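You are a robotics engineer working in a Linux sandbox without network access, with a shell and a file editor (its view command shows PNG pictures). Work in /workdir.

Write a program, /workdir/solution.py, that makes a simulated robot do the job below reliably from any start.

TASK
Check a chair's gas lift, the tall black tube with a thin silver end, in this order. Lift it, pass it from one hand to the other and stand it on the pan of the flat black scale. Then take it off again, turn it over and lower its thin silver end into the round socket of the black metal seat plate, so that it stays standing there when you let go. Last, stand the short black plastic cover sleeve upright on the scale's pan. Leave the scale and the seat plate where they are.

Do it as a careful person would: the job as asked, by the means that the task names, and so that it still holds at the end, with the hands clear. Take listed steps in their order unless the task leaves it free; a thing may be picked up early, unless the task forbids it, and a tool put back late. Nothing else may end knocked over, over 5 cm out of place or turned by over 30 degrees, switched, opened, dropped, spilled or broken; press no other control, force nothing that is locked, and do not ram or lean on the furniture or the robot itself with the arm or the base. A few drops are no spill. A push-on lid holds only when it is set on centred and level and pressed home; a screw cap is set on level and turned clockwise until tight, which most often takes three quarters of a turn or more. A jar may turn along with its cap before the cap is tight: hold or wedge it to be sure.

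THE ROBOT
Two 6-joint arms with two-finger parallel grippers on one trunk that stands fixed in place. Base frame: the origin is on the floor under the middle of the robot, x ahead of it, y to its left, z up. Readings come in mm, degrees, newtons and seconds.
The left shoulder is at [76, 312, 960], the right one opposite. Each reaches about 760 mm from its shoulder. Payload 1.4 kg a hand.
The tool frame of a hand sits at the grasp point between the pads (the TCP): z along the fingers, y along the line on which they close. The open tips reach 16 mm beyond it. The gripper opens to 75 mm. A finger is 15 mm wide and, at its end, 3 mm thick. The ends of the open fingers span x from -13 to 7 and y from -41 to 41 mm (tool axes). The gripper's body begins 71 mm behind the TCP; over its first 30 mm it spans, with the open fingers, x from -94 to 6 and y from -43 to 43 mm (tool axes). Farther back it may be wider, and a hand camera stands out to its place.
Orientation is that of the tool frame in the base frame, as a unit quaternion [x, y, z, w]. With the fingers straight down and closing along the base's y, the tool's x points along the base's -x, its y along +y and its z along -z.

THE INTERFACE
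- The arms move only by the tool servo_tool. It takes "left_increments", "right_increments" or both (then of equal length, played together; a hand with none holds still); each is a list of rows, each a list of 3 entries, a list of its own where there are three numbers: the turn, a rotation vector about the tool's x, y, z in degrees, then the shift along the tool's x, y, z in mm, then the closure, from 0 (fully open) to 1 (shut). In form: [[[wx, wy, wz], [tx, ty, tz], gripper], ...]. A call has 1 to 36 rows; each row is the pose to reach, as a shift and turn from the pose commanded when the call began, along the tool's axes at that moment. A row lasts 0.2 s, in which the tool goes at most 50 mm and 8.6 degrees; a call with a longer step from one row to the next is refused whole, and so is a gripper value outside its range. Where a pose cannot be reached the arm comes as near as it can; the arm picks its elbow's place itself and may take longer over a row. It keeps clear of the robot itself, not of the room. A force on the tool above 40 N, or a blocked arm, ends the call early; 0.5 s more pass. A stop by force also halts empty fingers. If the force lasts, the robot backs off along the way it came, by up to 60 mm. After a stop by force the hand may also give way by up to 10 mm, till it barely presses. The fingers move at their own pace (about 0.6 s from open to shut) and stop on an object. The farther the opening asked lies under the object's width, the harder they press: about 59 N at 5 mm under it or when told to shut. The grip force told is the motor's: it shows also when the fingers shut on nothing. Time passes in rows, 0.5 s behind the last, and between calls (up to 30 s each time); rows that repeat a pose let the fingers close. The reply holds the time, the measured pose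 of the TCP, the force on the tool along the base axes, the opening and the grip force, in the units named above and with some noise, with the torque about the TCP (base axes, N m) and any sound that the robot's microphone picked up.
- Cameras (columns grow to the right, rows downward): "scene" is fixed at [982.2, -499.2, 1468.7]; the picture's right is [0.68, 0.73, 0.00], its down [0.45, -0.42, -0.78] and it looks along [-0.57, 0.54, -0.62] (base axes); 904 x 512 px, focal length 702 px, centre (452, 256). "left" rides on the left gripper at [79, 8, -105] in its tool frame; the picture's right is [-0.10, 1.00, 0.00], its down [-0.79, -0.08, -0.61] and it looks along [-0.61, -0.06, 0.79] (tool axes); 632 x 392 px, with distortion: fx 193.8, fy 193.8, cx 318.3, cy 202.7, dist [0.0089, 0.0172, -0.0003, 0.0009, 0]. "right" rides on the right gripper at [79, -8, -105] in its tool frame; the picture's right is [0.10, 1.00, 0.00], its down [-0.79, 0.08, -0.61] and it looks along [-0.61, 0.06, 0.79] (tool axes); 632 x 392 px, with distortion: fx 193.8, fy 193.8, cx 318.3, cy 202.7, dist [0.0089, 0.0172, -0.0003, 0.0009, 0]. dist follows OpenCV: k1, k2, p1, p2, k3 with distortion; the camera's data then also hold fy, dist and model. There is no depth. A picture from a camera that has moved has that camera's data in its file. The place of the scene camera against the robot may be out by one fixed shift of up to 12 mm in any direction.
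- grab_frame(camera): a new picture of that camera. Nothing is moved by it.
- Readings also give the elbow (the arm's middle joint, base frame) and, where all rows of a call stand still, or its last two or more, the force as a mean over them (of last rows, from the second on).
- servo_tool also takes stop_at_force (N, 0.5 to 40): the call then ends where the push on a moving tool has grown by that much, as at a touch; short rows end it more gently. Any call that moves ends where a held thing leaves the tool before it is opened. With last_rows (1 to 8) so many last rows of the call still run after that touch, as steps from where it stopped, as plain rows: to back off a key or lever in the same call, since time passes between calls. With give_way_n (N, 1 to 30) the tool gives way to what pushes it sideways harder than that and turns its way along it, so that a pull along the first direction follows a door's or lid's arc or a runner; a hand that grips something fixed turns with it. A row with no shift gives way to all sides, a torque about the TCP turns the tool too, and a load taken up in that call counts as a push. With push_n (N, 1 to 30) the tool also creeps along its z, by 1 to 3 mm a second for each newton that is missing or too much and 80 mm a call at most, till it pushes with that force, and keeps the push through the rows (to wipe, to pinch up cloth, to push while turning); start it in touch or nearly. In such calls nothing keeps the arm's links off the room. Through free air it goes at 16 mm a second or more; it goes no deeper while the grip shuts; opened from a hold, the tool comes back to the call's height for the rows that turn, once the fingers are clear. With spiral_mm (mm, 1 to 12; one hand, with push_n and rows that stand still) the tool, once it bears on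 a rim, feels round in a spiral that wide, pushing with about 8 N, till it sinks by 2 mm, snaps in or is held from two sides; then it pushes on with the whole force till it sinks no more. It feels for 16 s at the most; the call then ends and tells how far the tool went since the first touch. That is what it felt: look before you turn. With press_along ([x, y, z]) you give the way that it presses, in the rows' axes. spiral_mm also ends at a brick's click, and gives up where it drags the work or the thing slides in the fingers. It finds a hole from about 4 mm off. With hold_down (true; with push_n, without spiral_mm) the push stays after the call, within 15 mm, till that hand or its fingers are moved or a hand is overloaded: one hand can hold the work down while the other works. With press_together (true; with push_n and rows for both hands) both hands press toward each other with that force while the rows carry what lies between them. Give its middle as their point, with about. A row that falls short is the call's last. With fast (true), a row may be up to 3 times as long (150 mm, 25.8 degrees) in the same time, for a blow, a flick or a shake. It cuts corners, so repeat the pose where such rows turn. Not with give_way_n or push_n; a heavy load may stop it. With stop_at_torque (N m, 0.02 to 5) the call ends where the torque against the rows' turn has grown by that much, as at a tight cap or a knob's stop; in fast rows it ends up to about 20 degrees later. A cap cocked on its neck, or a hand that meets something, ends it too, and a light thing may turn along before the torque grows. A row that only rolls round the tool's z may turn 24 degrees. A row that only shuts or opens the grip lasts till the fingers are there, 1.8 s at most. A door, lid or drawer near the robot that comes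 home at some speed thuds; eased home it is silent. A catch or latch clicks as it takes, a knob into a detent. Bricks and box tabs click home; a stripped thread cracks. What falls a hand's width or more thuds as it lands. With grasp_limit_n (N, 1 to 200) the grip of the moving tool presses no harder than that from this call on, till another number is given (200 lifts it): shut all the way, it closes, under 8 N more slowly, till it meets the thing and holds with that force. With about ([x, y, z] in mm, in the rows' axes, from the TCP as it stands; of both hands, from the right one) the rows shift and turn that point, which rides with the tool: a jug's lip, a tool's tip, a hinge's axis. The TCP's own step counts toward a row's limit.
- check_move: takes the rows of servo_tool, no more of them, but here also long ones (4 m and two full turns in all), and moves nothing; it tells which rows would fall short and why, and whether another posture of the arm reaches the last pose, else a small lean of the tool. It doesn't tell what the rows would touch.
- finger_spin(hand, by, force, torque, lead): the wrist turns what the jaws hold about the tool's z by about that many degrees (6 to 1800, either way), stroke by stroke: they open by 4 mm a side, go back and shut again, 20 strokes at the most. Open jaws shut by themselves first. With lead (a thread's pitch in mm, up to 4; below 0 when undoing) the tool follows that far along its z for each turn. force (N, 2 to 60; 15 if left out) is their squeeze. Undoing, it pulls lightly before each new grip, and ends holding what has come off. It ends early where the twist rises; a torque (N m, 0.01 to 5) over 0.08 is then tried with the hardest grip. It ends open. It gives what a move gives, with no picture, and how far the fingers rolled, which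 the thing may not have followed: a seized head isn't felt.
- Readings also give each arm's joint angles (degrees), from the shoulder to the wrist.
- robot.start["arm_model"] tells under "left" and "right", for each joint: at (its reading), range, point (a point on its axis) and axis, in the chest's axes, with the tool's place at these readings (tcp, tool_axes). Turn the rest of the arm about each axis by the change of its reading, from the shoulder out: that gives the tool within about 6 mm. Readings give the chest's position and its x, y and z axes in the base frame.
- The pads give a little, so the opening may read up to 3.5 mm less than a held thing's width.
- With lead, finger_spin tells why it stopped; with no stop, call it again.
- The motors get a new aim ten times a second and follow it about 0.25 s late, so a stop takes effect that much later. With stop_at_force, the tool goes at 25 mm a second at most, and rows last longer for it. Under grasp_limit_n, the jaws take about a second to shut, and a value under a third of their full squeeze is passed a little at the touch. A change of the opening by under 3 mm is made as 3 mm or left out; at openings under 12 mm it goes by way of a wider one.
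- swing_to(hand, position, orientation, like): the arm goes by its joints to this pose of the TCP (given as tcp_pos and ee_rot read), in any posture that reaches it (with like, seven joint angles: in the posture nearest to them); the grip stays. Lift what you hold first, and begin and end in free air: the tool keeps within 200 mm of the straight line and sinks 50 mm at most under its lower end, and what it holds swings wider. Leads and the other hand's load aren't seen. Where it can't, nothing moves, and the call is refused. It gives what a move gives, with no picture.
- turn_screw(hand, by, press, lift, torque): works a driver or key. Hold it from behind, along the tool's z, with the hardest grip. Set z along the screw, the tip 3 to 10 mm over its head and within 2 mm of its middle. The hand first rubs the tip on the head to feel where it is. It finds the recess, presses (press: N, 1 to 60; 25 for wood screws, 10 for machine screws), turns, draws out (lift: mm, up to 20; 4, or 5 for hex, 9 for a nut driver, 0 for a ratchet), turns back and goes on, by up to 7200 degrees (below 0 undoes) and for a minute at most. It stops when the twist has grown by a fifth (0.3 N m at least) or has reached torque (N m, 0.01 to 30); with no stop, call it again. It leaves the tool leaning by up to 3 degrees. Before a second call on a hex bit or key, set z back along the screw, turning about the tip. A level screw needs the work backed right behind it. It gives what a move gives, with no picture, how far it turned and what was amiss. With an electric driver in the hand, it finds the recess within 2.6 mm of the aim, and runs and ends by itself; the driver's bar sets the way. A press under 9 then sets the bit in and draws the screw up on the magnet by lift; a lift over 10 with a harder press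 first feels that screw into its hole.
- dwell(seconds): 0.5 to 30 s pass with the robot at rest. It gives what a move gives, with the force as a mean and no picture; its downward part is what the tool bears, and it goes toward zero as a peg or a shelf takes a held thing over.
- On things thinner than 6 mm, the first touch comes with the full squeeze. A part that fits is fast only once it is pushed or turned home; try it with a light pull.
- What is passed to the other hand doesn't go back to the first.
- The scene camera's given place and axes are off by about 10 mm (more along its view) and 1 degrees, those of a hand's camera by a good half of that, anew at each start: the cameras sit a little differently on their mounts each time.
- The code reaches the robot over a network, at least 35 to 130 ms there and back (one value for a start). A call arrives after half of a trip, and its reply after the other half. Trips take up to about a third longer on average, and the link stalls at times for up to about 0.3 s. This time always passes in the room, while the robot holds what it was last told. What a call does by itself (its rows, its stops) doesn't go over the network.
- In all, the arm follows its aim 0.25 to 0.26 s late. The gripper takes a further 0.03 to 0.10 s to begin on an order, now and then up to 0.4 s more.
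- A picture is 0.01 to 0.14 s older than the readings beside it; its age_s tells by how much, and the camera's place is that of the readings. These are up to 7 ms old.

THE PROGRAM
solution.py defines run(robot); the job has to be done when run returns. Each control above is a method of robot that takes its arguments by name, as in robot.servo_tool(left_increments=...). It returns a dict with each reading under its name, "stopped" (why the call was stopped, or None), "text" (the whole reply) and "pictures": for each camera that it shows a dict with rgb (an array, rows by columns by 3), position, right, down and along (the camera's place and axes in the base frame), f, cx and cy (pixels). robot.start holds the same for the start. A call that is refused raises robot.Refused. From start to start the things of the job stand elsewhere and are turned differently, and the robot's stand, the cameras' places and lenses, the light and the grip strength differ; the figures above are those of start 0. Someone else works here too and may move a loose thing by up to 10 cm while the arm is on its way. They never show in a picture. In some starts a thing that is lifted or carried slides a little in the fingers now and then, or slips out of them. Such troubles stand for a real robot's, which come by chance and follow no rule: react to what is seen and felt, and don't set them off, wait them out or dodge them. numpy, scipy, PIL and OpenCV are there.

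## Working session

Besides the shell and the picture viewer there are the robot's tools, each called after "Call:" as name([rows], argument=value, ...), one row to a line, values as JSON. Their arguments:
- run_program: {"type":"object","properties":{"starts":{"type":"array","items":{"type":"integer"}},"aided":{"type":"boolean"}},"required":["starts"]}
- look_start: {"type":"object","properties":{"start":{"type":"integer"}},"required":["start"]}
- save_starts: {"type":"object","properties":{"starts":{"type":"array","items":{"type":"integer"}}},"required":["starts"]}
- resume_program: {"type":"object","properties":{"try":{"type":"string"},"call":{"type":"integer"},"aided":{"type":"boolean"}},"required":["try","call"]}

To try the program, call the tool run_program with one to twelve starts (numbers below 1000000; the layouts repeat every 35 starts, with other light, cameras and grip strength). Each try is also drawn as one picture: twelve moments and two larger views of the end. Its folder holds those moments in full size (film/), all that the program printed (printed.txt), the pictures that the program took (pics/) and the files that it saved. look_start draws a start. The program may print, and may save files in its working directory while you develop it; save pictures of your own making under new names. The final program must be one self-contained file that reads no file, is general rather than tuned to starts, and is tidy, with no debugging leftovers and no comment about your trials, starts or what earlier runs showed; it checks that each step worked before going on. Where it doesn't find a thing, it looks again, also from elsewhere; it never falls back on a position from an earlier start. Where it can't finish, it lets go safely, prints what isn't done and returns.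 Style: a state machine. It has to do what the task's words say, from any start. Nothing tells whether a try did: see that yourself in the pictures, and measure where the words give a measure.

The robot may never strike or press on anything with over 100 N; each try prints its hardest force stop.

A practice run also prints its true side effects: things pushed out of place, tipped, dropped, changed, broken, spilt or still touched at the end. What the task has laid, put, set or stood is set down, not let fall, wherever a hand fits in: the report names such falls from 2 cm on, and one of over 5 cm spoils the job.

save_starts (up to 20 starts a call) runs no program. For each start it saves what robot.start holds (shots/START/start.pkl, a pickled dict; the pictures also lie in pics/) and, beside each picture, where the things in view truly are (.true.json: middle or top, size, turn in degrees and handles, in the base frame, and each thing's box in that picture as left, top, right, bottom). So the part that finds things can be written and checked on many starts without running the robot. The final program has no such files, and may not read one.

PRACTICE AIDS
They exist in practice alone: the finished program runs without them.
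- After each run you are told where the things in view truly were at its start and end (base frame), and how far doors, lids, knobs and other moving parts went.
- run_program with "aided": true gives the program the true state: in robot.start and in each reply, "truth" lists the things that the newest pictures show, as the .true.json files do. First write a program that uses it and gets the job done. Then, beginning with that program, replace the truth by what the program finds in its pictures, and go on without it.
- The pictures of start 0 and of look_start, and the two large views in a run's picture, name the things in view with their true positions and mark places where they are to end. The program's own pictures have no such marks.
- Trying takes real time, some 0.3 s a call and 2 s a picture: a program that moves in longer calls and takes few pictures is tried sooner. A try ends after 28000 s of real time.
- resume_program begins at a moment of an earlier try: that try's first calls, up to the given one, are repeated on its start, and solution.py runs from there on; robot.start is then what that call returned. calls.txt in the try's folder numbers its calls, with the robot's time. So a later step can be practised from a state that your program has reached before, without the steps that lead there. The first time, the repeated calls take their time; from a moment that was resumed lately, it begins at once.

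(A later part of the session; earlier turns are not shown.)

View /workdir/pics/m12.png

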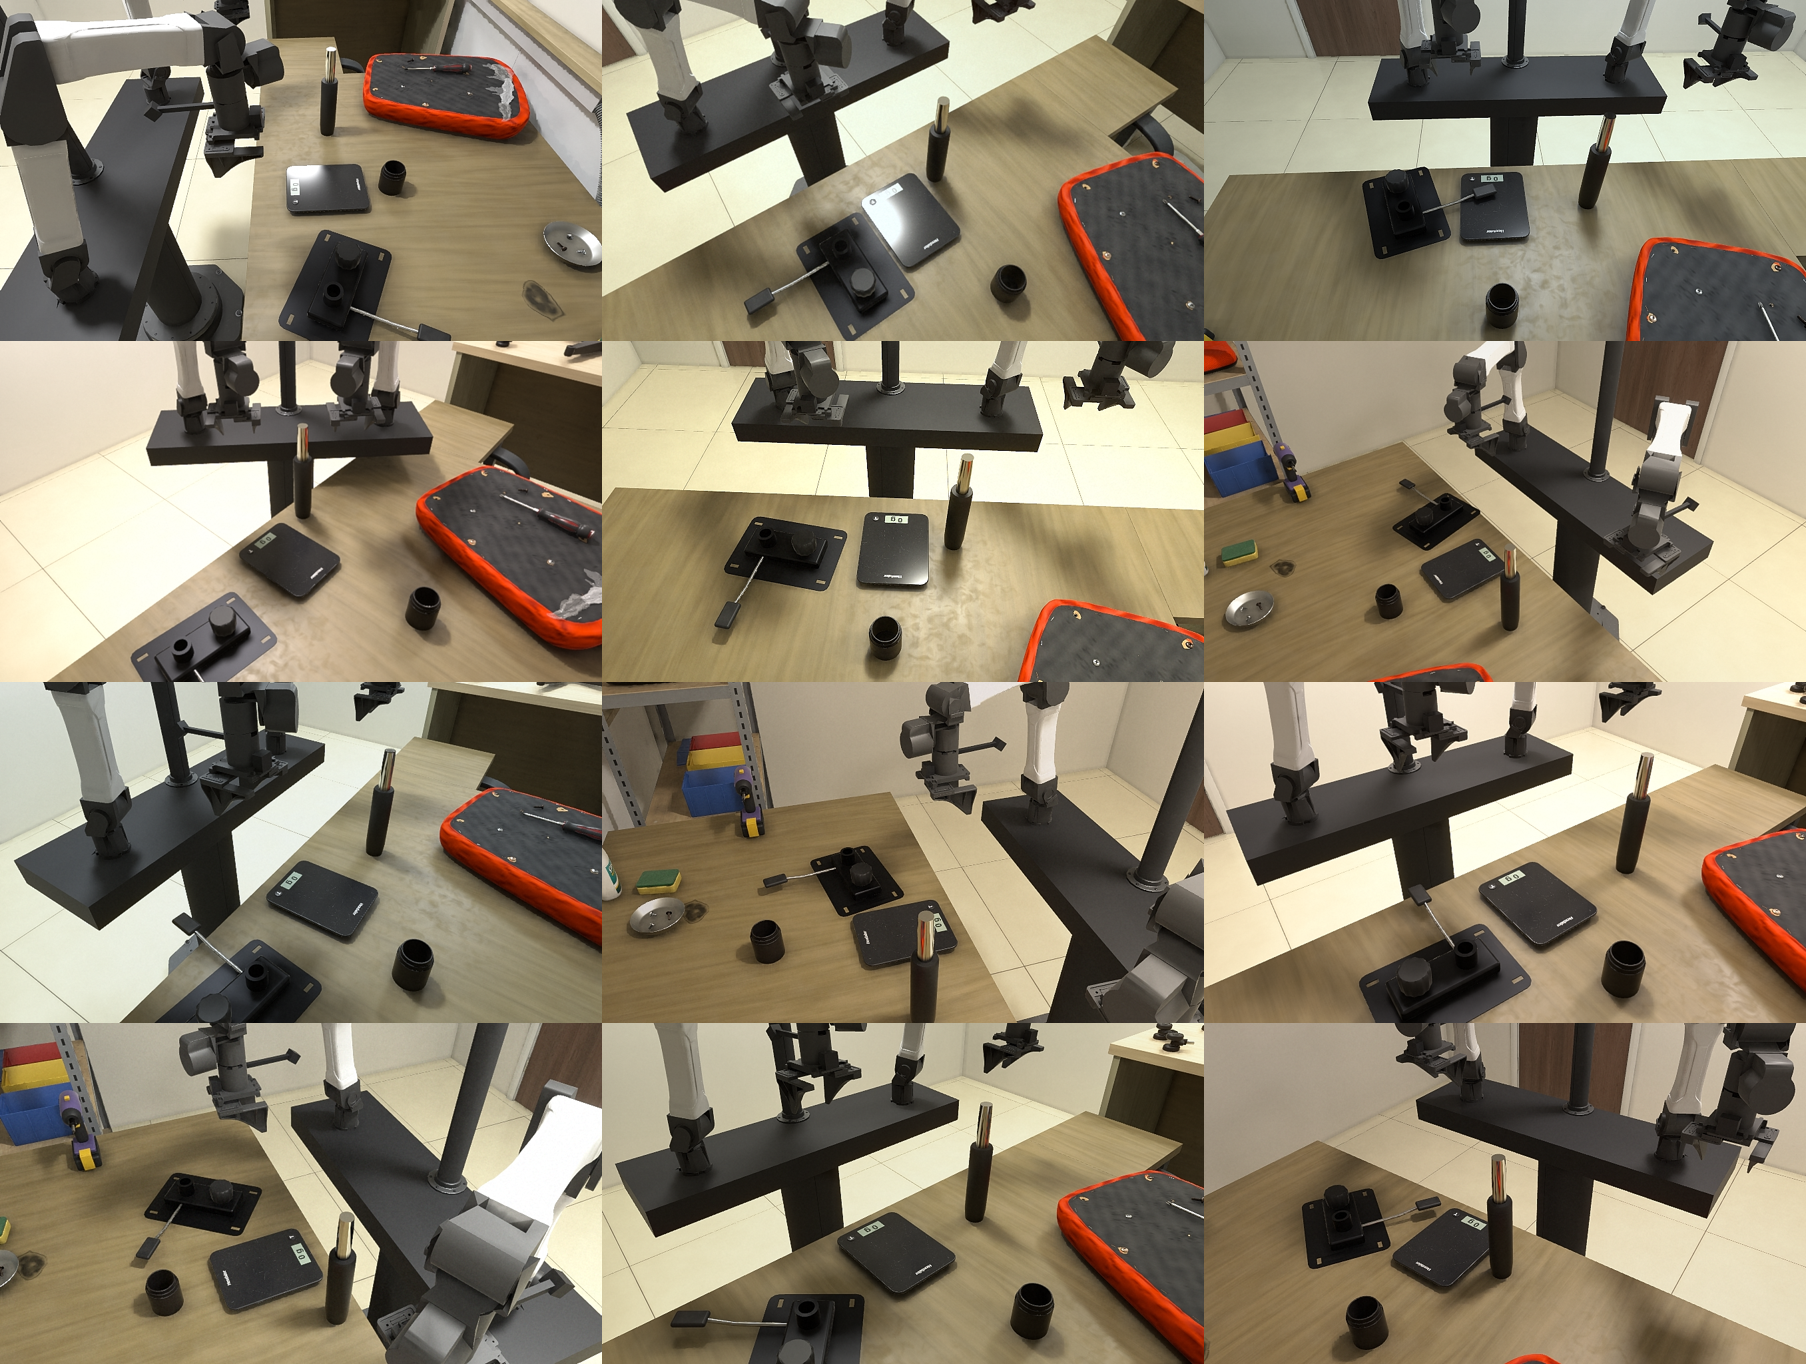

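View /workdir/pics/m24.png

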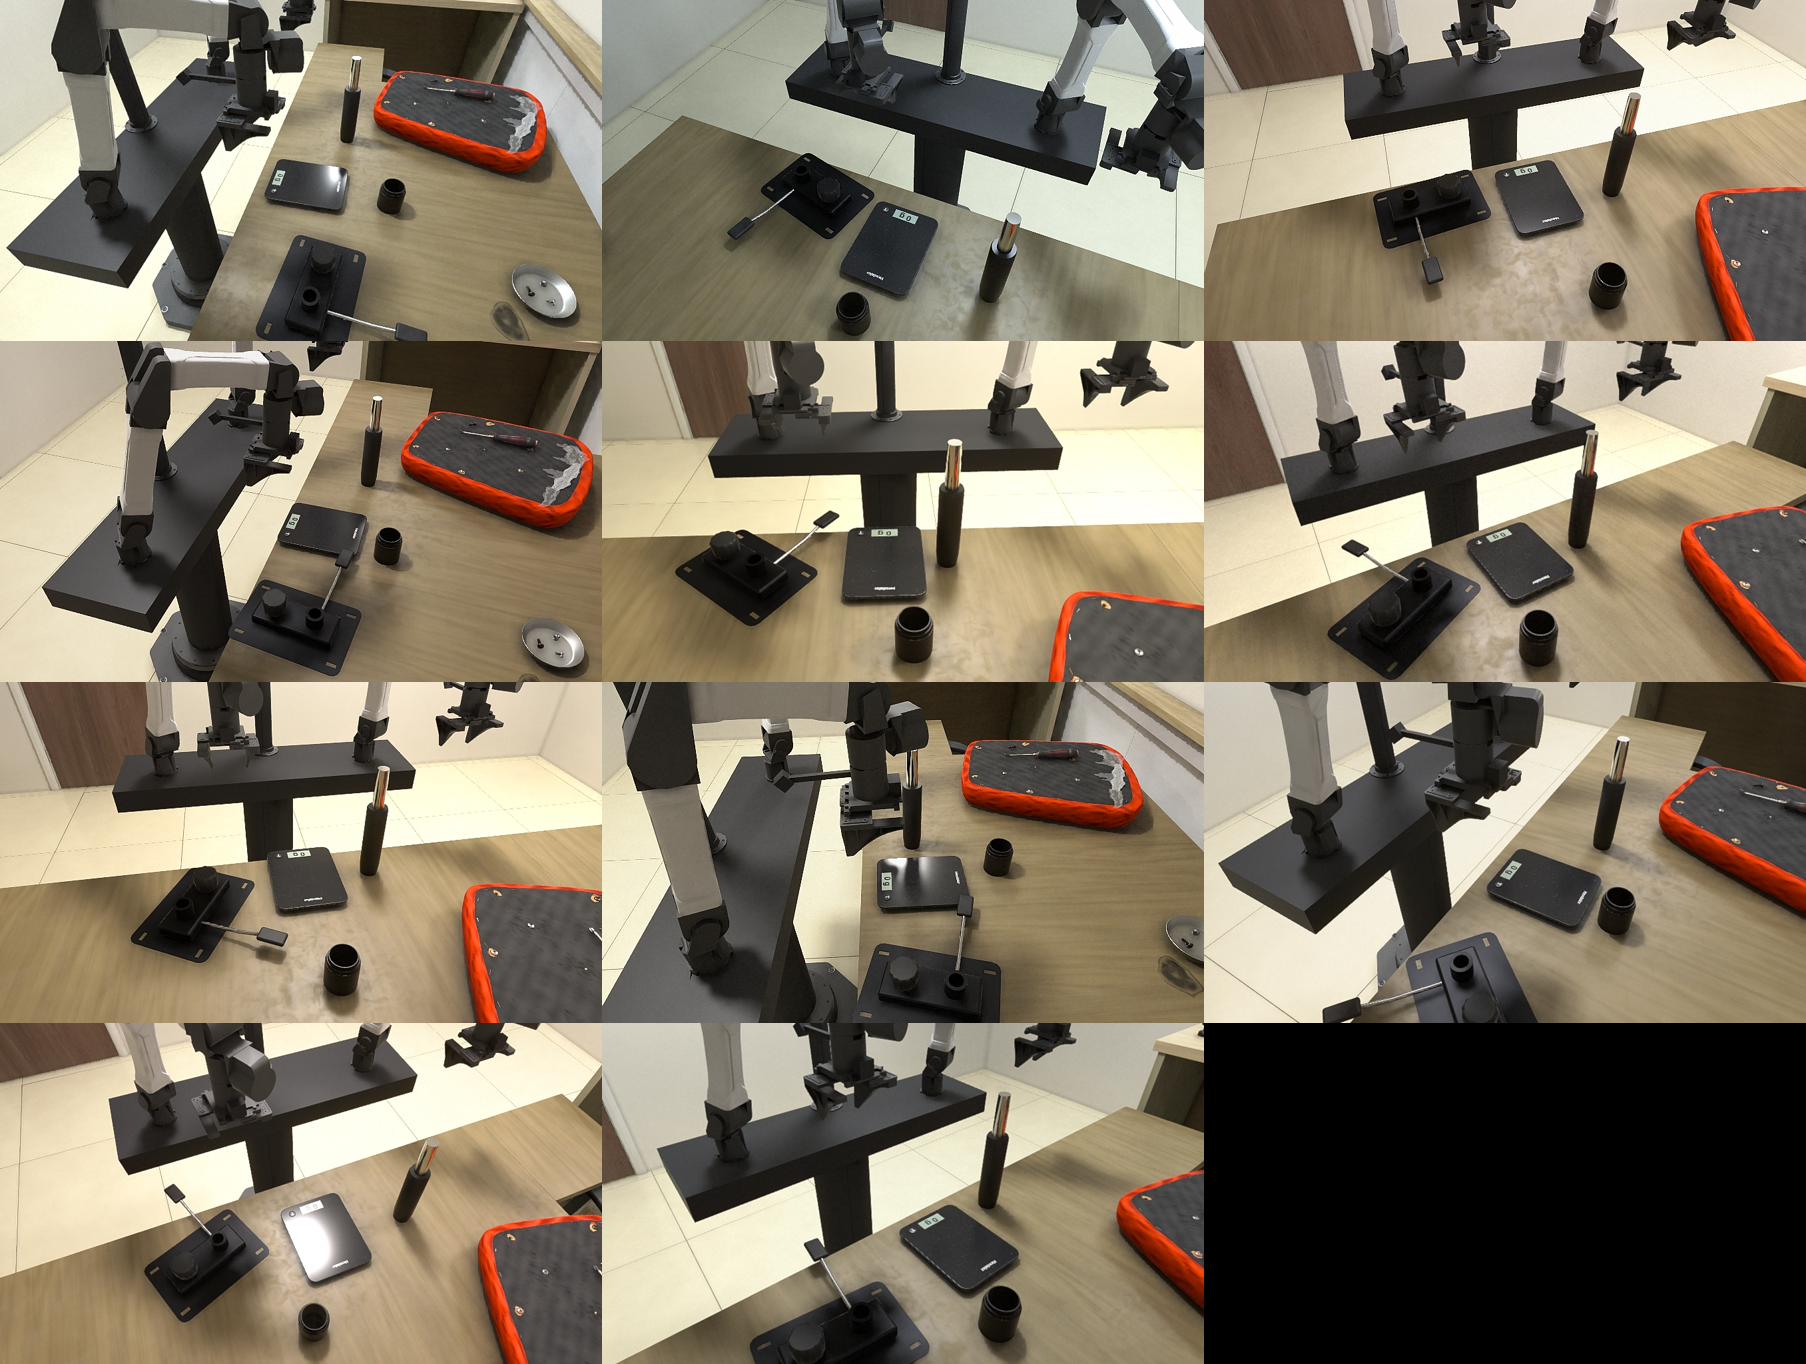

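```bash
cd /workdir; python3 -c "
from PIL import Image
import json,numpy as np
def crop(s,name,pad=20,z=4,g=0.6):
    t=[t for t in json.load(open(f'shots/{s}/pics/000_scene.true.json'))['things'] if t['name']==name][0]
    b=t['box']; im=Image.open(f'shots/{s}/pics/000_scene.png').convert('RGB').crop((b[0]-pad,b[1]-pad,b[2]+pad,b[3]+pad))
    a=(np.array(im)/255.)**g*255
    return Image.fromarray(a.astype('uint8')).resize((im.width*z,im.height*z),Image.BICUBIC)
W=Image.new('RGB',(1900,1400))
W.paste(crop(3,'gas lift'),(0,0)); W.paste(crop(28,'seat plate'),(400,0));W.paste(crop(3,'gas lift cover',z=5),(400,800));W.paste(crop(20,'gas lift'),(1450,0));W.paste(crop(28,'parts scale',z=3),(1000,900))
W.save('pics/z.png')
im=Image.open('shots/3/pics/000_scene.png').crop((200,0,904,250)); a=(np.array(im.convert('RGB'))/255.)**.6*255
Image.fromarray(a.astype('uint8')).resize((704*2,500),Image.BICUBIC).save('pics/z2.png')
"
```

```text
(no output)
```

View /workdir/pics/z.png

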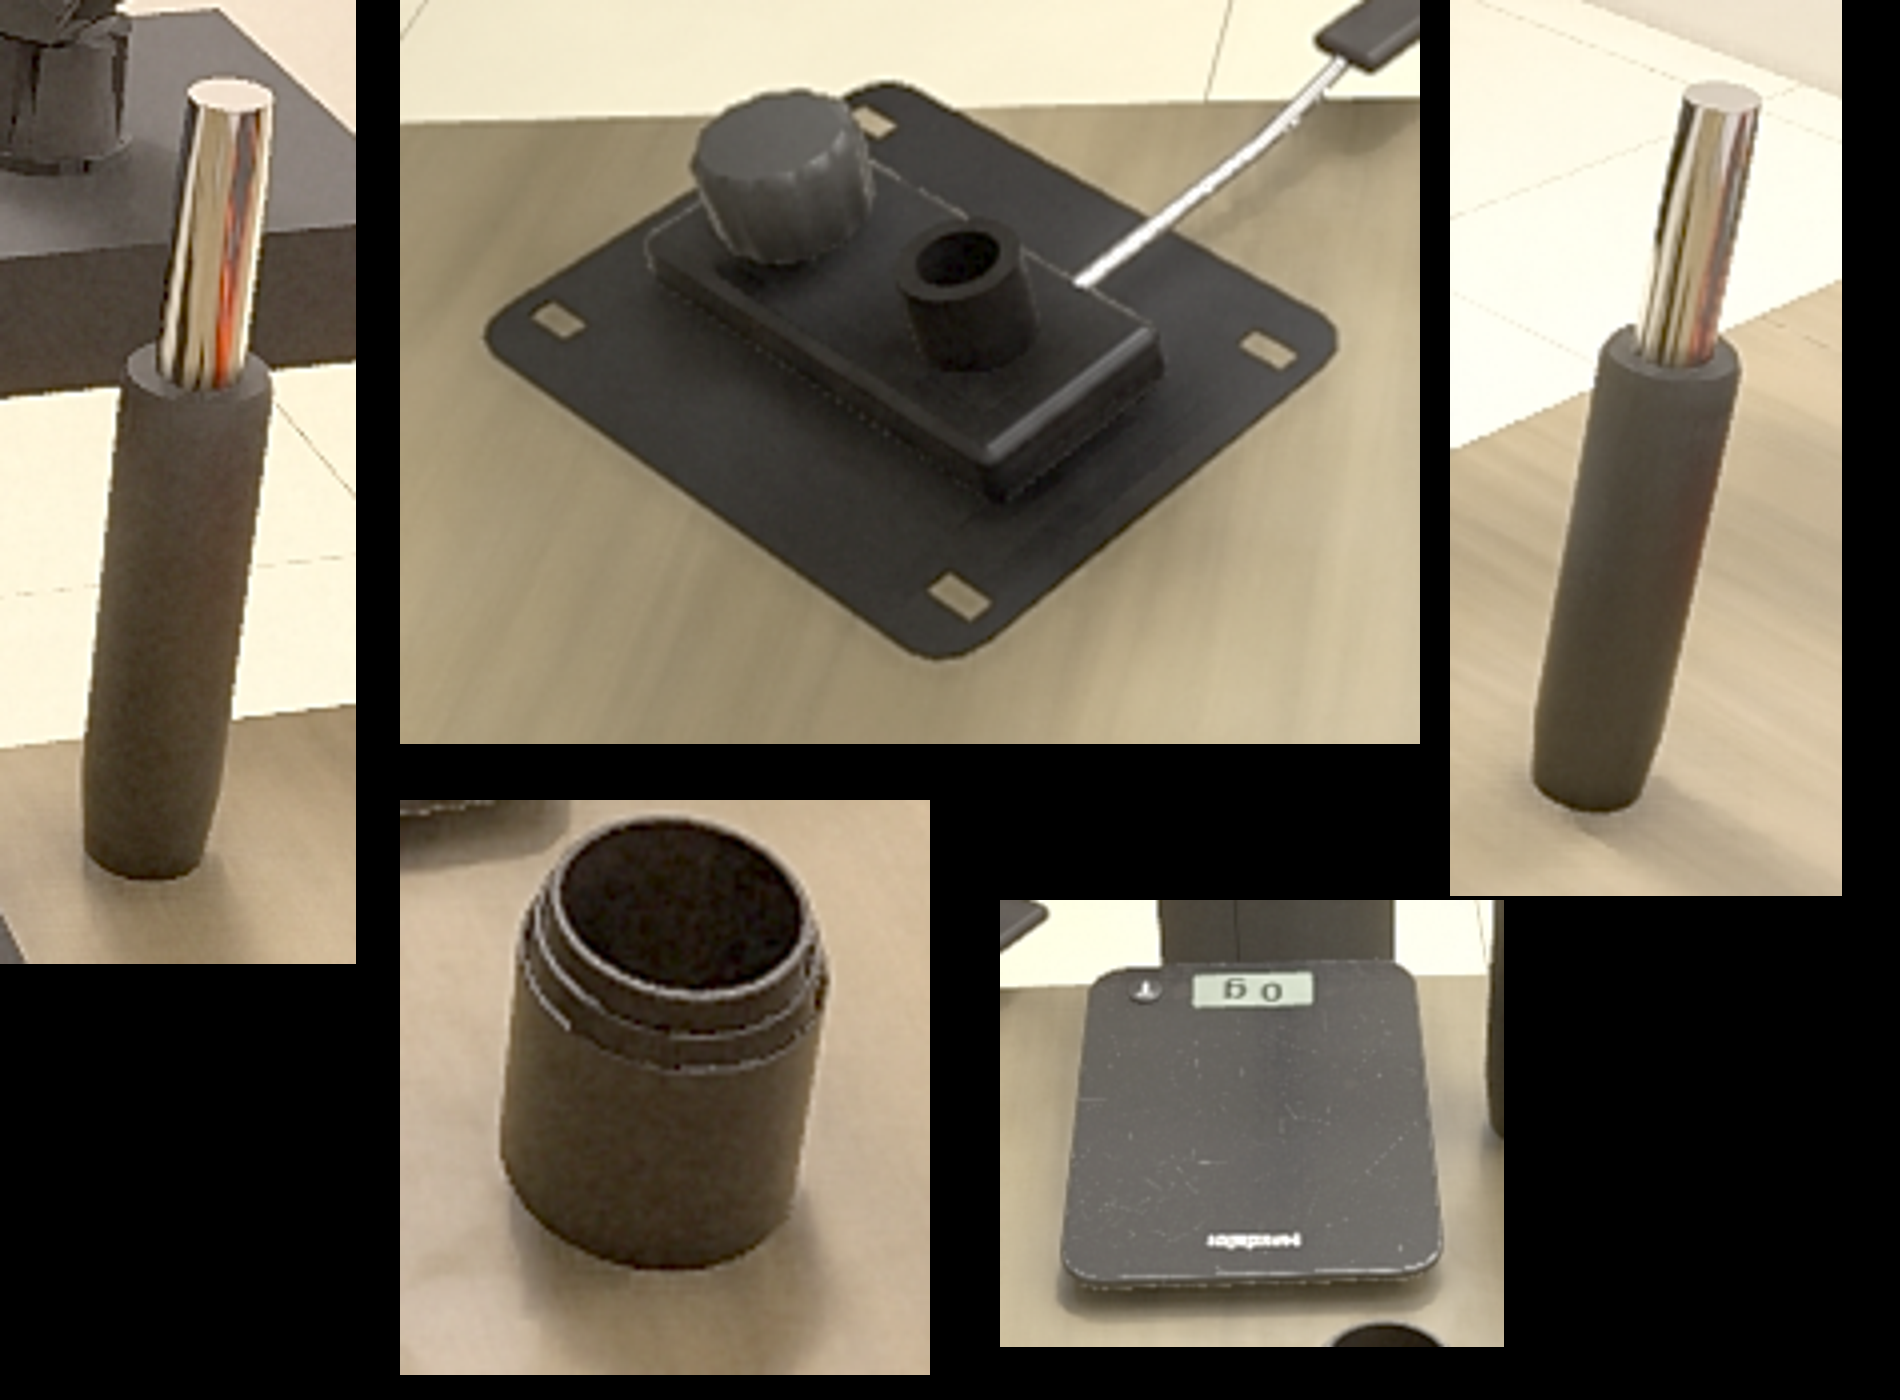

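View /workdir/pics/z2.png

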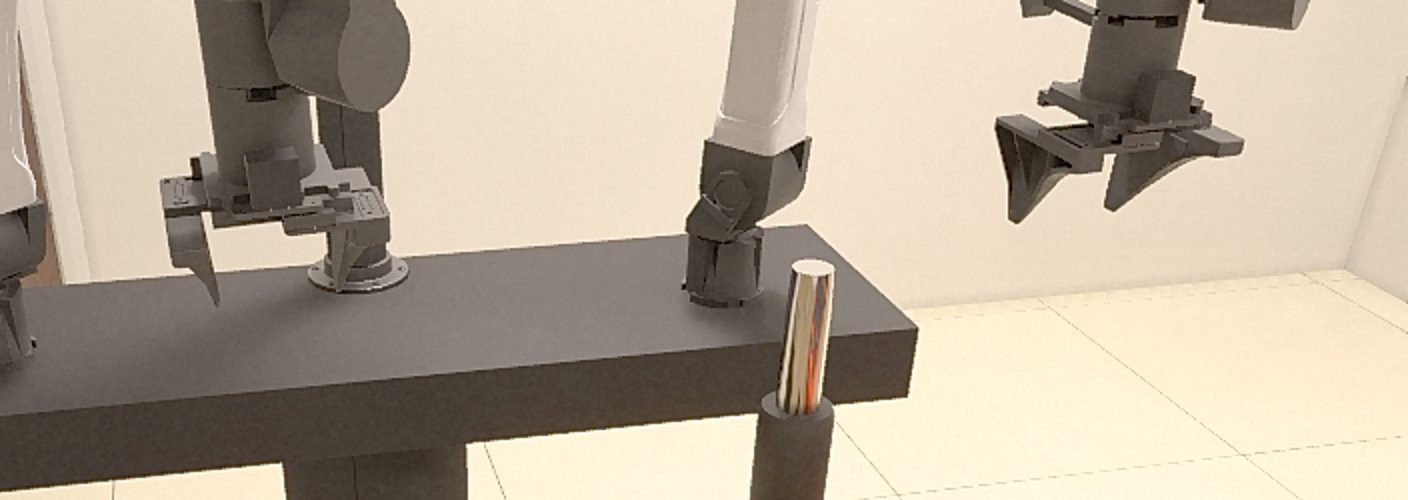

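```bash
cd /workdir; cat > dev/kin0.py <<'E'
import pickle,numpy as np
from scipy.spatial.transform import Rotation as Ro
np.set_printoptions(precision=2,suppress=True,linewidth=160)
def load(s): return pickle.load(open(f'/workdir/shots/{s}/start.pkl','rb'))
class Arm:
    def __init__(s,m,chest=np.array([0,0,960.])):
        k=[0,1,3,4,5,6]
        s.at=np.array(m['at'])[k]; s.rng=np.array(m['range'])[k]
        s.p=np.array(m['point'])[k]+chest; s.a=np.array(m['axis'])[k]; s.a/=np.linalg.norm(s.a,axis=1)[:,None]
        s.tcp=np.array(m['tcp'])+chest; s.R=np.array(m['tool_axes']).T
    def fk(s,q):
        R=np.eye(3);t=np.zeros(3);P=[];A=[]
        for i in range(6):
            P.append(R@s.p[i]+t);A.append(R@s.a[i])
            Ri=Ro.from_rotvec(s.a[i]*np.radians(q[i]-s.at[i])).as_matrix()
            t=R@(s.p[i]-Ri@s.p[i])+t; R=R@Ri
        return R@s.tcp+t,R@s.R,np.array(P),np.array(A)
if __name__=='__main__':
  for st in (0,7,15):
    d=load(st)
    for h in ('left','right'):
        a=Arm(d['arm_model'][h])
        p,R,P,A=a.fk([0,0,90,0,90,0])
        print(st,h,a.at,'tcp',p);print(R);print(np.c_[P,A])
E
python3 dev/kin0.py
```

```text
0 left [-36.31   5.27  90.02  84.37  90.59 -36.15] tcp [ 565.25  299.98 1239.94]
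[[ 0. -0.  1.]
 [ 0.  1.  0.]
 [-1.  0.  0.]]
[[  60.    300.    919.1     0.      0.     -1.  ]
 [  79.96  299.98  960.     -0.      1.      0.  ]
 [  80.03  299.97 1224.02   -0.      1.      0.  ]
 [ 324.98  299.97 1283.96   -0.      1.      0.  ]
 [ 398.92  300.   1323.5    -0.     -0.      1.  ]
 [ 434.19  300.   1283.97   -1.     -0.     -0.  ]]
0 right [40.5   9.88 85.14 84.76 90.31 40.32] tcp [ 565.29 -300.03 1240.03]
[[-0. -0.  1.]
 [ 0.  1.  0.]
 [-1. -0. -0.]]
[[  60.   -300.    919.1     0.      0.      1.  ]
 [  80.   -299.99  960.      0.      1.      0.  ]
 [  79.95 -299.97 1224.01    0.      1.     -0.  ]
 [ 324.96 -300.   1283.98    0.      1.     -0.  ]
 [ 398.92 -299.98 1323.55    0.     -0.     -1.  ]
 [ 434.26 -299.98 1284.07    1.      0.     -0.  ]]
7 left [-21.34   6.29  96.24  77.28  90.54 -21.14] tcp [ 565.37  300.05 1239.89]
[[-0. -0.  1.]
 [ 0.  1.  0.]
 [-1.  0. -0.]]
[[  60.    300.    919.1     0.      0.     -1.  ]
 [  79.98  300.03  960.     -0.      1.      0.  ]
 [  80.03  299.98 1223.99   -0.      1.     -0.  ]
 [ 325.05  300.01 1283.98   -0.      1.     -0.  ]
 [ 399.08  300.05 1323.48    0.      0.      1.  ]
 [ 434.35  299.99 1283.95   -1.     -0.      0.  ]]
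7 right [ 4.62  7.81 88.37 83.22 90.34  4.67] tcp [ 565.33 -299.98 1239.98]
[[-0. -0.  1.]
 [ 0.  1.  0.]
 [-1.  0. -0.]]
[[  60.   -300.    919.1     0.      0.      1.  ]
 [  79.96 -300.01  960.     -0.      1.      0.  ]
 [  80.   -300.   1224.05   -0.      1.      0.  ]
 [ 324.99 -299.94 1283.98   -0.      1.      0.  ]
 [ 399.01 -299.99 1323.53   -0.     -0.     -1.  ]
 [ 434.3  -300.02 1284.01    1.      0.     -0.  ]]
15 left [29.31 12.53 88.38 78.77 90.37 29.31] tcp [ 565.32  299.98 1240.13]
[[ 0. -0.  1.]
 [-0.  1.  0.]
 [-1. -0.  0.]]
[[  60.    300.    919.1     0.      0.     -1.  ]
 [  79.97  299.97  960.      0.      1.      0.  ]
 [  80.    300.04 1223.99    0.      1.     -0.  ]
 [ 324.96  299.94 1284.04    0.      1.     -0.  ]
 [ 398.98  299.97 1323.52   -0.     -0.      1.  ]
 [ 434.26  299.96 1284.09   -1.     -0.     -0.  ]]
15 right [28.56 11.19 90.33 78.54 89.61 28.32] tcp [ 565.26 -300.03 1240.07]
[[ 0. -0.  1.]
 [ 0.  1. -0.]
 [-1.  0.  0.]]
[[  60.   -300.    919.1     0.      0.      1.  ]
 [  80.05 -299.98  960.     -0.      1.      0.  ]
 [  79.96 -299.93 1224.     -0.      1.      0.  ]
 [ 324.98 -299.94 1284.04   -0.      1.      0.  ]
 [ 399.03 -300.02 1323.59    0.      0.     -1.  ]
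 [ 434.28 -299.99 1284.03    1.     -0.      0.  ]]
```

```bash
mkdir -p /workdir/src; cd /workdir; cat > src/a_geom.py <<'E'
import numpy as np
import cv2
from scipy.spatial.transform import Rotation

UP = np.array([0.0, 0.0, 1.0])


# ---------------------------------------------------------------- geometry

def unit(v):
    v = np.asarray(v, float)
    return v / np.maximum(np.linalg.norm(v, axis=-1, keepdims=True), 1e-12)


def rot(vec):
    """Rotation matrix of a rotation vector in degrees."""
    return cv2.Rodrigues(np.radians(np.asarray(vec, float)).reshape(3, 1))[0]


def rotvec(R):
    """Rotation vector, in degrees, of a rotation matrix."""
    return np.degrees(Rotation.from_matrix(R).as_rotvec())


def turn_about(axis, angle):
    """Rotation matrices about a base axis (0, 1, 2) for an array of angles in degrees."""
    a = np.radians(np.asarray(angle, float))
    i, j = (axis + 1) % 3, (axis + 2) % 3
    R = np.zeros(a.shape + (3, 3))
    R[..., axis, axis] = 1
    R[..., i, i] = R[..., j, j] = np.cos(a)
    R[..., j, i] = np.sin(a)
    R[..., i, j] = -np.sin(a)
    return R


def align(a, b):
    """The smallest rotation that takes direction a to direction b."""
    a, b = unit(a), unit(b)
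    c = np.cross(a, b)
    return rot(unit(c) * np.degrees(np.arctan2(np.linalg.norm(c), a @ b)))


def angle_between(a, b):
    return float(np.degrees(np.arccos(np.clip(unit(a) @ unit(b), -1, 1))))


def pose(R=None, p=None):
    T = np.eye(4)
    if R is not None:
        T[:3, :3] = R
    if p is not None:
        T[:3, 3] = p
    return T


def inverse(T):
    return pose(T[:3, :3].T, -T[:3, :3].T @ T[:3, 3])


def apply(T, points):
    return np.asarray(points, float) @ T[:3, :3].T + T[:3, 3]


def shifted(T, by):
    return pose(T[:3, :3], T[:3, 3] + by)


def turned(T, R, about):
    """T turned by R (base axes) about a point."""
    return pose(R @ T[:3, :3], about + R @ (T[:3, 3] - about))


def blend(A, B, s):
    R = A[:3, :3] @ rot(s * rotvec(A[:3, :3].T @ B[:3, :3]))
    return pose(R, A[:3, 3] + s * (B[:3, 3] - A[:3, 3]))


def gap_between(A, B):
    """Distance and angle between two poses."""
    return np.linalg.norm(A[:3, 3] - B[:3, 3]), np.linalg.norm(rotvec(A[:3, :3].T @ B[:3, :3]))


LEVEL = np.array([[0.0, 0, 1], [0, 1, 0], [-1, 0, 0]])


def tool_axes(heading, dip, roll=0.0):
    """Tool axes with the fingers toward a heading and dipped; at roll 0 the camera hangs below."""
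    return turn_about(2, heading) @ turn_about(1, dip) @ turn_about(0, roll) @ LEVEL


class Kinematics:
    """Closed-form kinematics of one arm.

    A posture is [yaw, shoulder, elbow, wrist pitch, wrist yaw, roll] in degrees; at zero the
    upper arm stands upright and the forearm and the fingers point ahead."""

    JOINTS = [0, 1, 3, 4, 5, 6]
    ZERO = np.array([0.0, 0, 90, 0, 90, 0])

    def __init__(self, model, chest):
        at, points, axes, ranges = (np.array(model[k], float)[self.JOINTS]
                                    for k in ("at", "point", "axis", "range"))
        T, P, A = np.eye(4), [], []
        for i in range(6):
            P.append(apply(T, points[i]))
            A.append(T[:3, :3] @ axes[i])
            T = T @ turned(np.eye(4), rot(unit(axes[i]) * (self.ZERO[i] - at[i])), points[i])
        tcp = apply(T, model["tcp"])
        self.sign = np.sign([A[0][2], A[1][1], A[2][1], A[3][1], A[4][2], A[5][0]])
        self.low, self.high = np.sort((ranges - self.ZERO[:, None]) * self.sign[:, None], axis=1).T
        self.foot = np.array([P[0][0], P[0][1], P[1][2]]) + chest
        self.out = P[1][0] - P[0][0]
        self.upper = P[2][2] - P[1][2]
        fore = P[3] - P[2]
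        self.fore = np.hypot(fore[0], fore[2])
        self.crank = np.degrees(np.arctan2(fore[2], fore[0]))
        self.wrist = P[4][0] - P[3][0]
        self.hand = np.array([P[5][2] - tcp[2], 0, tcp[0] - P[4][0]])

    def posture(self, readings):
        return (np.array(readings, float)[self.JOINTS] - self.ZERO) * self.sign

    def chain(self, q):
        """Shoulder, elbow, wrist pitch and wrist yaw points, the wrist link's axes, the tool pose."""
        q = np.asarray(q, float)
        yaw = turn_about(2, q[..., 0])
        shoulder = self.foot + yaw[..., 0] * self.out
        elbow = shoulder + (yaw @ turn_about(1, q[..., 1]))[..., 2] * self.upper
        pitch = elbow + (yaw @ turn_about(1, q[..., 1] + q[..., 2] - self.crank))[..., 0] * self.fore
        link = yaw @ turn_about(1, q[..., 1:4].sum(-1))
        centre = pitch + link[..., 0] * self.wrist
        T = np.zeros(q.shape[:-1] + (4, 4))
        T[..., :3, :3] = link @ turn_about(2, q[..., 4]) @ turn_about(0, q[..., 5]) @ LEVEL
        T[..., :3, 3] = centre + T[..., :3, :3] @ self.hand
        T[..., 3, 3] = 1
        return shoulder, elbow, pitch, centre, link, T

    def forward(self, q):
        return self.chain(q)[-1]

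    def solve(self, T):
        """Elbow-up postures for tool poses, and by how many mm each pose is out of reach."""
        R = T[..., :3, :3]
        centre = T[..., :3, 3] - R @ self.hand - self.foot
        yaw = np.degrees(np.arctan2(centre[..., 1], centre[..., 0]))
        M = turn_about(2, -yaw) @ R @ LEVEL.T
        dip = np.arctan2(-M[..., 2, 0], M[..., 0, 0])
        side = np.degrees(np.arcsin(np.clip(M[..., 1, 0], -1, 1)))
        roll = np.degrees(np.arctan2(-M[..., 1, 2], M[..., 1, 1]))
        r = np.hypot(centre[..., 0], centre[..., 1]) - self.out - self.wrist * np.cos(dip)
        h = centre[..., 2] + self.wrist * np.sin(dip)
        d = np.hypot(r, h)
        bend = np.arccos(np.clip((d * d - self.upper ** 2 - self.fore ** 2) / (2 * self.upper * self.fore), -1, 1))
        lead = np.arctan2(self.fore * np.sin(bend), self.upper + self.fore * np.cos(bend))
        shoulder = np.degrees(np.arctan2(r, h) - lead)
        elbow = np.degrees(bend) - 90 + self.crank
        q = np.stack([yaw, shoulder, elbow, np.degrees(dip) - shoulder - elbow, side, roll], -1)
        return q, d - self.upper - self.fore

    def slack(self, q):
        """Degrees left to the nearest joint limit."""
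        return np.minimum(q - self.low, self.high - q).min(-1)
E
cat > dev/rec.py <<'E'

# ---- development recorder
import pickle as _pk, time as _tm
class Recorder:
    def __init__(s, robot):
        s._r = robot; s.start = robot.start; s.Refused = robot.Refused; s.log = [('start', {}, s._slim(robot.start), None)]; s.tag=None
    def _slim(s, out):
        o = {k: v for k, v in out.items() if k != 'pictures'}
        o['pictures'] = {}
        for c, p in dict(out.get('pictures') or {}).items():
            o['pictures'][c] = dict(p)
        return o
    def __getattr__(s, name):
        f = getattr(s._r, name)
        def g(*a, **k):
            t=_tm.time(); out = f(*a, **k)
            o = s._slim(out); o['real']=_tm.time()-t
            s.log.append((name, k, o, s.tag))
            return out
        return g
    def save(s, name='log.pkl'):
        _pk.dump(s.log, open(name, 'wb'))
E
cat > dev/e1.py <<'E'
def measured(r,h): return pose(Rotation.from_quat(r[h+'_ee_rot']).as_matrix(), r[h+'_tcp_pos'])
class Mover:
    def __init__(s,robot):
        s.r=robot; s.last=robot.start
        s.kin={h:Kinematics(robot.start['arm_model'][h],np.array(robot.start['chest position'])) for h in('left','right')}
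        s.cmd={h:measured(robot.start,h) for h in s.kin}; s.grip={'left':0,'right':0}
    def play(s,h,poses,**k):
        for i in range(0,len(poses),36):
            rows=[]
            for T in poses[i:i+36]:
                D=inverse(s.cmd[h])@T
                rows.append([rotvec(D[:3,:3]).tolist(),D[:3,3].tolist(),s.grip[h]])
            s.last=r=s.r.servo_tool(**{h+'_increments':rows},**k); s.cmd[h]=T
            if r['stopped']: print('STOP',r['stopped'],r['text']); s.cmd[h]=measured(r,h); break
        M=measured(r,h); q=s.kin[h].posture(r[h+'_joint angles']); qc=s.kin[h].solve(s.cmd[h])[0]
        print(h,'t',r['t'],'err',(M[:3,3]-s.cmd[h][:3,3]).round(1),rotvec(M[:3,:3]@s.cmd[h][:3,:3].T).round(1),'q',q.round(1),'dq',(q-qc).round(2),'fk',np.round(gap_between(s.kin[h].forward(q),M),1),'F',r[h+'_ft_force'],list(r.get('pictures',{})))
        return r
    def joint(s,h,T,mm=30,deg=6):
        k=s.kin[h]; q0=k.solve(s.cmd[h])[0]; q1,short=k.solve(T)
        assert short<0 and k.slack(q1)>0,(q1,short)
        n=1
        while True:
            P=[k.forward(q0+(q1-q0)*i/n) for i in range(n+1)]
            g=np.array([gap_between(a,b) for a,b in zip(P,P[1:])]).max(0)
            if g[0]<mm and g[1]<deg: break
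            n+=1
        return s.play(h,P[1:])
    def line(s,h,T,mm=20,deg=5,**k):
        g=gap_between(s.cmd[h],T); n=int(max(g[0]/mm,g[1]/deg))+1
        return s.play(h,[blend(s.cmd[h],T,(i+1)/n) for i in range(n)],**k)
E
cat > dev/e1b.py <<'E'
CAM=np.array([79,0,-105.])
def campose(c,heading,look):
    R=tool_axes(heading,look+37.7); return pose(R,np.array(c)-R@CAM)
def run(robot):
    np.set_printoptions(suppress=True,linewidth=200)
    robot=Recorder(robot); m=Mover(robot)
    try:
        r=m.play('right',[m.cmd['right']]); print(r['text'])
        def g(*c):
            for x in c: o=robot.grab_frame(camera=x)
            return o
        for c,hd,lk in [((250,-200,1050),0,50),((280,-250,950),0,55),((330,-300,930),20,60),((300,-330,900),20,40),((350,-250,920),0,75),((330,-150,1000),-30,60),((300,-100,950),30,50),((380,-30,930),40,65)]:
            T=campose(c,hd,lk); q,sh=m.kin['right'].solve(T)
            if sh>0 or m.kin['right'].slack(q)<1: print('skip',c,q,sh); continue
            m.joint('right',T); o=g('right')
        print(o['text'])
        m.joint('right',campose((250,-250,1100),0,45))
        for c,hd,lk in [((200,420,1000),-30,15),((250,350,990),-30,10)]:
            m.joint('left',campose(c,hd,lk)); g('left','scene')
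        print(robot.check_move(left_increments=[[[0,0,0],[0,0,600],0]])['text'])
    finally:
        robot.save(); print([ (n,round(o.get('real',0),1)) for n,_,o,_ in robot.log])
E
cat src/a_geom.py dev/rec.py dev/e1.py dev/e1b.py > solution.py
python3 - <<'E'
import sys; sys.path[:0]=['/workdir','/workdir/dev']
from solution import *
import pickle
d=pickle.load(open('shots/0/start.pkl','rb'))
for h in('left','right'):
    k=Kinematics(d['arm_model'][h],np.array(d['chest position'])); print({a:np.round(b,1) for a,b in vars(k).items()})
    q=k.posture(d[h+'_joint angles']); print(q,k.solve(measured(d,h)),gap_between(k.forward(q),measured(d,h)))
    q=np.array([20,30,10,20,70,-100.]); print(k.solve(k.forward(q)))
for c,hd,lk in [((250,-200,1050),0,50),((280,-250,950),0,55),((330,-300,930),20,60),((300,-330,900),20,40),((350,-250,920),0,75),((330,-150,1000),-30,60),((300,-100,950),30,50),((380,-30,930),40,65)]:
    T=campose(c,hd,lk); print(T[:3,3].round(),np.round(k.solve(T)[0]))
k=Kinematics(d['arm_model']['left'],np.array(d['chest position']))
for c,hd,lk in [((200,420,1000),-30,15),((250,350,990),-30,10)]:
    T=campose(c,hd,lk); print(T[:3,3].round(),np.round(k.solve(T)[0]))
E
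```

```text
{'sign': array([-1.,  1.,  1.,  1.,  1., -1.]), 'low': array([-173.,  -88.,  -88.,  -88.,  -88., -118.]), 'high': array([148., 118.,  85.,  88.,  88., 118.]), 'foot': array([ 60.1, 300.2, 960. ]), 'out': np.float64(20.0), 'upper': np.float64(264.0), 'fore': np.float64(252.2), 'crank': np.float64(13.8), 'wrist': np.float64(73.9), 'hand': array([ 44. ,   0. , 166.3])}
[36.3  5.3  0.  84.4  0.6 36.2] (array([3.62454209e+01, 5.24250019e+00, 8.20129841e-02, 8.43620078e+01,
       6.22557352e-01, 3.61325325e+01]), np.float64(-110.2849172014192)) (np.float64(0.30776074934810194), np.float64(0.029383243381731976))
(array([  20.,   30.,   10.,   20.,   70., -100.]), np.float64(-139.35663184825262))
{'sign': array([ 1.,  1.,  1.,  1., -1.,  1.]), 'low': array([-148.,  -88.,  -88.,  -88.,  -88., -118.]), 'high': array([173., 118.,  85.,  88.,  88., 118.]), 'foot': array([  60.1, -299.8,  960. ]), 'out': np.float64(20.0), 'upper': np.float64(264.0), 'fore': np.float64(252.2), 'crank': np.float64(13.8), 'wrist': np.float64(74.0), 'hand': array([ 44. ,   0. , 166.4])}
[40.5  9.9 -4.9 84.8 -0.3 40.3] (array([40.48481612,  9.84635716, -4.86418282, 84.8301352 , -0.30997337,
       40.2551256 ]), np.float64(-96.9094705574835)) (np.float64(0.3682480054658719), np.float64(0.03375577601636834))
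(array([  20.,   30.,   10.,   20.,   70., -100.]), np.float64(-139.3613952325463))
[ 333. -200.  948.] [18. 11.  9. 68. -1. 18.]
[ 354. -250.  841.] [ 8. 25. 17. 50.  0.  8.]
[ 390. -278.  815.] [  6.  38.   4.  55.  -2. -13.]
[ 394. -296.  814.] [  1.  22.  27.  29.   4. -19.]
[ 382. -250.  793.] [  7.  54. -13.  71.   3.   6.]
[ 386. -182.  885.] [12. 31. -2. 66.  5. 42.]
[372. -58. 848.] [37. 39. -9. 57. -0.  7.]
[421.   5. 810.] [ 40.  82. -76.  97.   0.   0.]
[310. 357. 964.] [ 25. -20.  37.  49. -30.  49.]
[362. 285. 966.] [  6. -17.  39.  32. -23.  28.]
```

```bash
cd /workdir; sed -i 's/((350,-250,920),0,75)/((350,-250,950),0,75)/; s/((330,-300,930),20,60),((300,-330,900),20,40)/((330,-300,950),20,60),((300,-330,920),20,40)/' dev/e1b.py; cat src/a_geom.py dev/rec.py dev/e1.py dev/e1b.py > solution.py
```

```text
(no output)
```

Call:
run_program(starts=[0], aided=true)

```text
start 0: the program ran to its end; ended at 21 s after 23 calls; force stops 0; side effects: none; picture: runs/003_start0/film.png
truly, at the start (base frame, mm): gas lift middle [431.0, 230.0, 860.0], turned -27.0 degrees; parts scale pan top [472.0, 40.0, 733.0], turned -90.0 degrees; gas lift socket top [401.0, -255.0, 746.0], turned -82.0 degrees; gas lift cover middle [800.0, 103.0, 746.0], turned 116.0 degrees; parts scale tare button middle [368.0, -15.0, 734.0], slid to -0.0 (shut 0.0, open 2.0); parts scale middle [454.0, 40.0, 724.0], turned -90.0 degrees; seat plate middle [446.0, -248.0, 746.0], turned -82.0 degrees; tilt tension knob middle [497.0, -241.0, 764.0], turned to 0.0 degrees (shut 0.0, open 720.0)
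truly, at the end (base frame, mm): gas lift middle [431.0, 230.0, 860.0], turned -27.0 degrees; parts scale pan top [472.0, 40.0, 733.0], turned -90.0 degrees; gas lift socket top [401.0, -255.0, 746.0], turned -82.0 degrees; gas lift cover middle [800.0, 103.0, 746.0], turned 116.0 degrees; tilt tension knob middle [497.0, -241.0, 764.0], turned to 0.0 degrees (shut 0.0, open 720.0); seat plate middle [446.0, -248.0, 746.0], turned -82.0 degrees; height lever middle [427.0, -434.0, 746.0], turned to -0.0 degrees (shut 0.0, open 6.0); parts scale tare button middle [368.0, -15.0, 734.0], slid to -0.0 (shut 0.0, open 2.0); parts scale middle [454.0, 40.0, 724.0], turned -90.0 degrees
truly, parts that move: parts scale tare button slides from 0 (shut) to 2 (open) mm: -0 at the start, -0 to -0 on the way, -0 at the end; tilt tension knob turns from 0 (shut) to 720 (open) degrees: 0 at the start, 0 to 0 on the way, 0 at the end; height lever turns from 0 (shut) to 6 (open) degrees: -0 at the start, -0 to -0 on the way, -0 at the end; top drawer slides from 0 (shut) to 380 (open) mm: 0 at the start, 0 to 0 on the way, 0 at the end
 -170.0]
chest position: [0.1, 0.2, 960.0]
chest axes: [[1.0, 0.0, 0.0], [0.0, 1.0, 0.0], [0.0, 0.0, 1.0]]
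right t 2.4 err [-0.4  1.8  3.2] [ 0.1 -0.4 -0.3] q [18.1 11.1  8.4 67.9 -0.8 18.5] dq [ 0.28 -0.39 -0.37  0.34 -0.1   0.69] fk [0.3 0.1] F [0.7, 1.6, 0.8] []
right t 4.1 err [ 1.9 -1.2  3.8] [-0.1 -0.8 -0.1] q [ 8.1 24.2 17.2 50.6  0.2  8.2] dq [-0.1  -0.65 -0.16  0.14 -0.18  0.01] fk [0.4 0.1] F [-2.5, 0.6, 2.2] []
right t 5.6 err [-0.5  2.6  1.3] [ 0.5 -0.5 -0.4] q [  6.6  35.5   3.   58.5  -1.3 -12.9] dq [ 0.15 -0.55  0.49 -0.43  0.5   0.54] fk [0.4 0.1] F [-6.6, 0.4, 0.3] []
right t 7.0 err [-1.5  1.4 -2.2] [-0.2  0.7 -0.1] q [  1.5  20.5  24.6  34.1   3.7 -18.1] dq [ 0.42  0.7  -0.33  0.48 -0.26  0.41] fk [0.7 0.2] F [4.9, 0.3, -0.7] []
right t 9.1 err [ 1.  -0.3  1.9] [ 0.2 -0.8  0.1] q [  6.6  50.4 -14.1  75.3   2.7   5.9] dq [-0.05 -0.84  0.56 -0.68  0.14 -0.24] fk [0.6 0.2] F [-3.5, -1.2, 0.4] []
right t 11.0 err [ 0.7 -2.9 -3.2] [-0.3  0.4  0.1] q [12.2 31.8 -1.9 66.4  4.9 41.9] dq [-0.29  0.7  -0.23  0.13 -0.29 -0.33] fk [0.4 0.1] F [0.3, -1.7, 0.0] []
right t 13.9 err [-0.3 -1.1  2.8] [ 0.3  0.  -0.7] q [36.8 38.8 -8.3 57.1 -0.   7.5] dq [-0.27 -0.53  0.21  0.21  0.28  0.44] fk [0.1 0.1] F [3.4, 1.6, -0.2] []
skip (380, -30, 930) [ 40.10909283  82.21447827 -76.24656916  96.73206862   0.02398363   0.10642383] 37.11347026975241
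taken
right t 16.6 err [ 3.   0.5 -2.1] [ 0.2 -0.2  0.4] q [ 9.2  6.6  1.4 74.7 -0.9  8.9] dq [-0.1   0.48  0.   -0.57  0.28 -0.32] fk [0.4 0.1] F [4.1, 2.3, 2.6] []
left t 19.1 err [1.2 2.5 1.6] [0.4 0.3 0.6] q [ 25.  -19.2  36.6  49.  -29.2  48.2] dq [ 0.07  0.49 -0.82  0.37  0.53 -0.37] fk [0.2 0.1] F [0.2, -0.1, 2.4] []
left t 20.7 err [0.8 0.3 2.8] [ 0.  -0.2 -0.1] q [  6.3 -17.6  38.5  32.5 -23.5  28.5] dq [ 0.19 -0.12 -0.5   0.34 -0.13  0.15] fk [0.6 0.1] F [2.9, 1.2, 3.4] []
left hand would fall short: row 1 (row 1: the arm is stretched; short by 80.0 mm and 0.0 degrees; no clear posture reaches the last pose from here)
[('start', 0), ('servo_tool', 0.7), ('servo_tool', 1.5), ('grab_frame', 0.7), ('servo_tool', 1.4), ('grab_frame', 0.8), ('servo_tool', 1.0), ('grab_frame', 0.8), ('servo_tool', 1.2), ('grab_frame', 0.9), ('servo_tool', 1.7), ('grab_frame', 0.8), ('servo_tool', 1.7), ('grab_frame', 1.0), ('servo_tool', 2.2), ('grab_frame', 0.8), ('servo_tool', 2.0), ('servo_tool', 2.1), ('grab_frame', 0.8), ('grab_frame', 1.0), ('servo_tool', 1.2), ('grab_frame', 0.7), ('grab_frame', 1.0), ('check_move', 0.2)]
```

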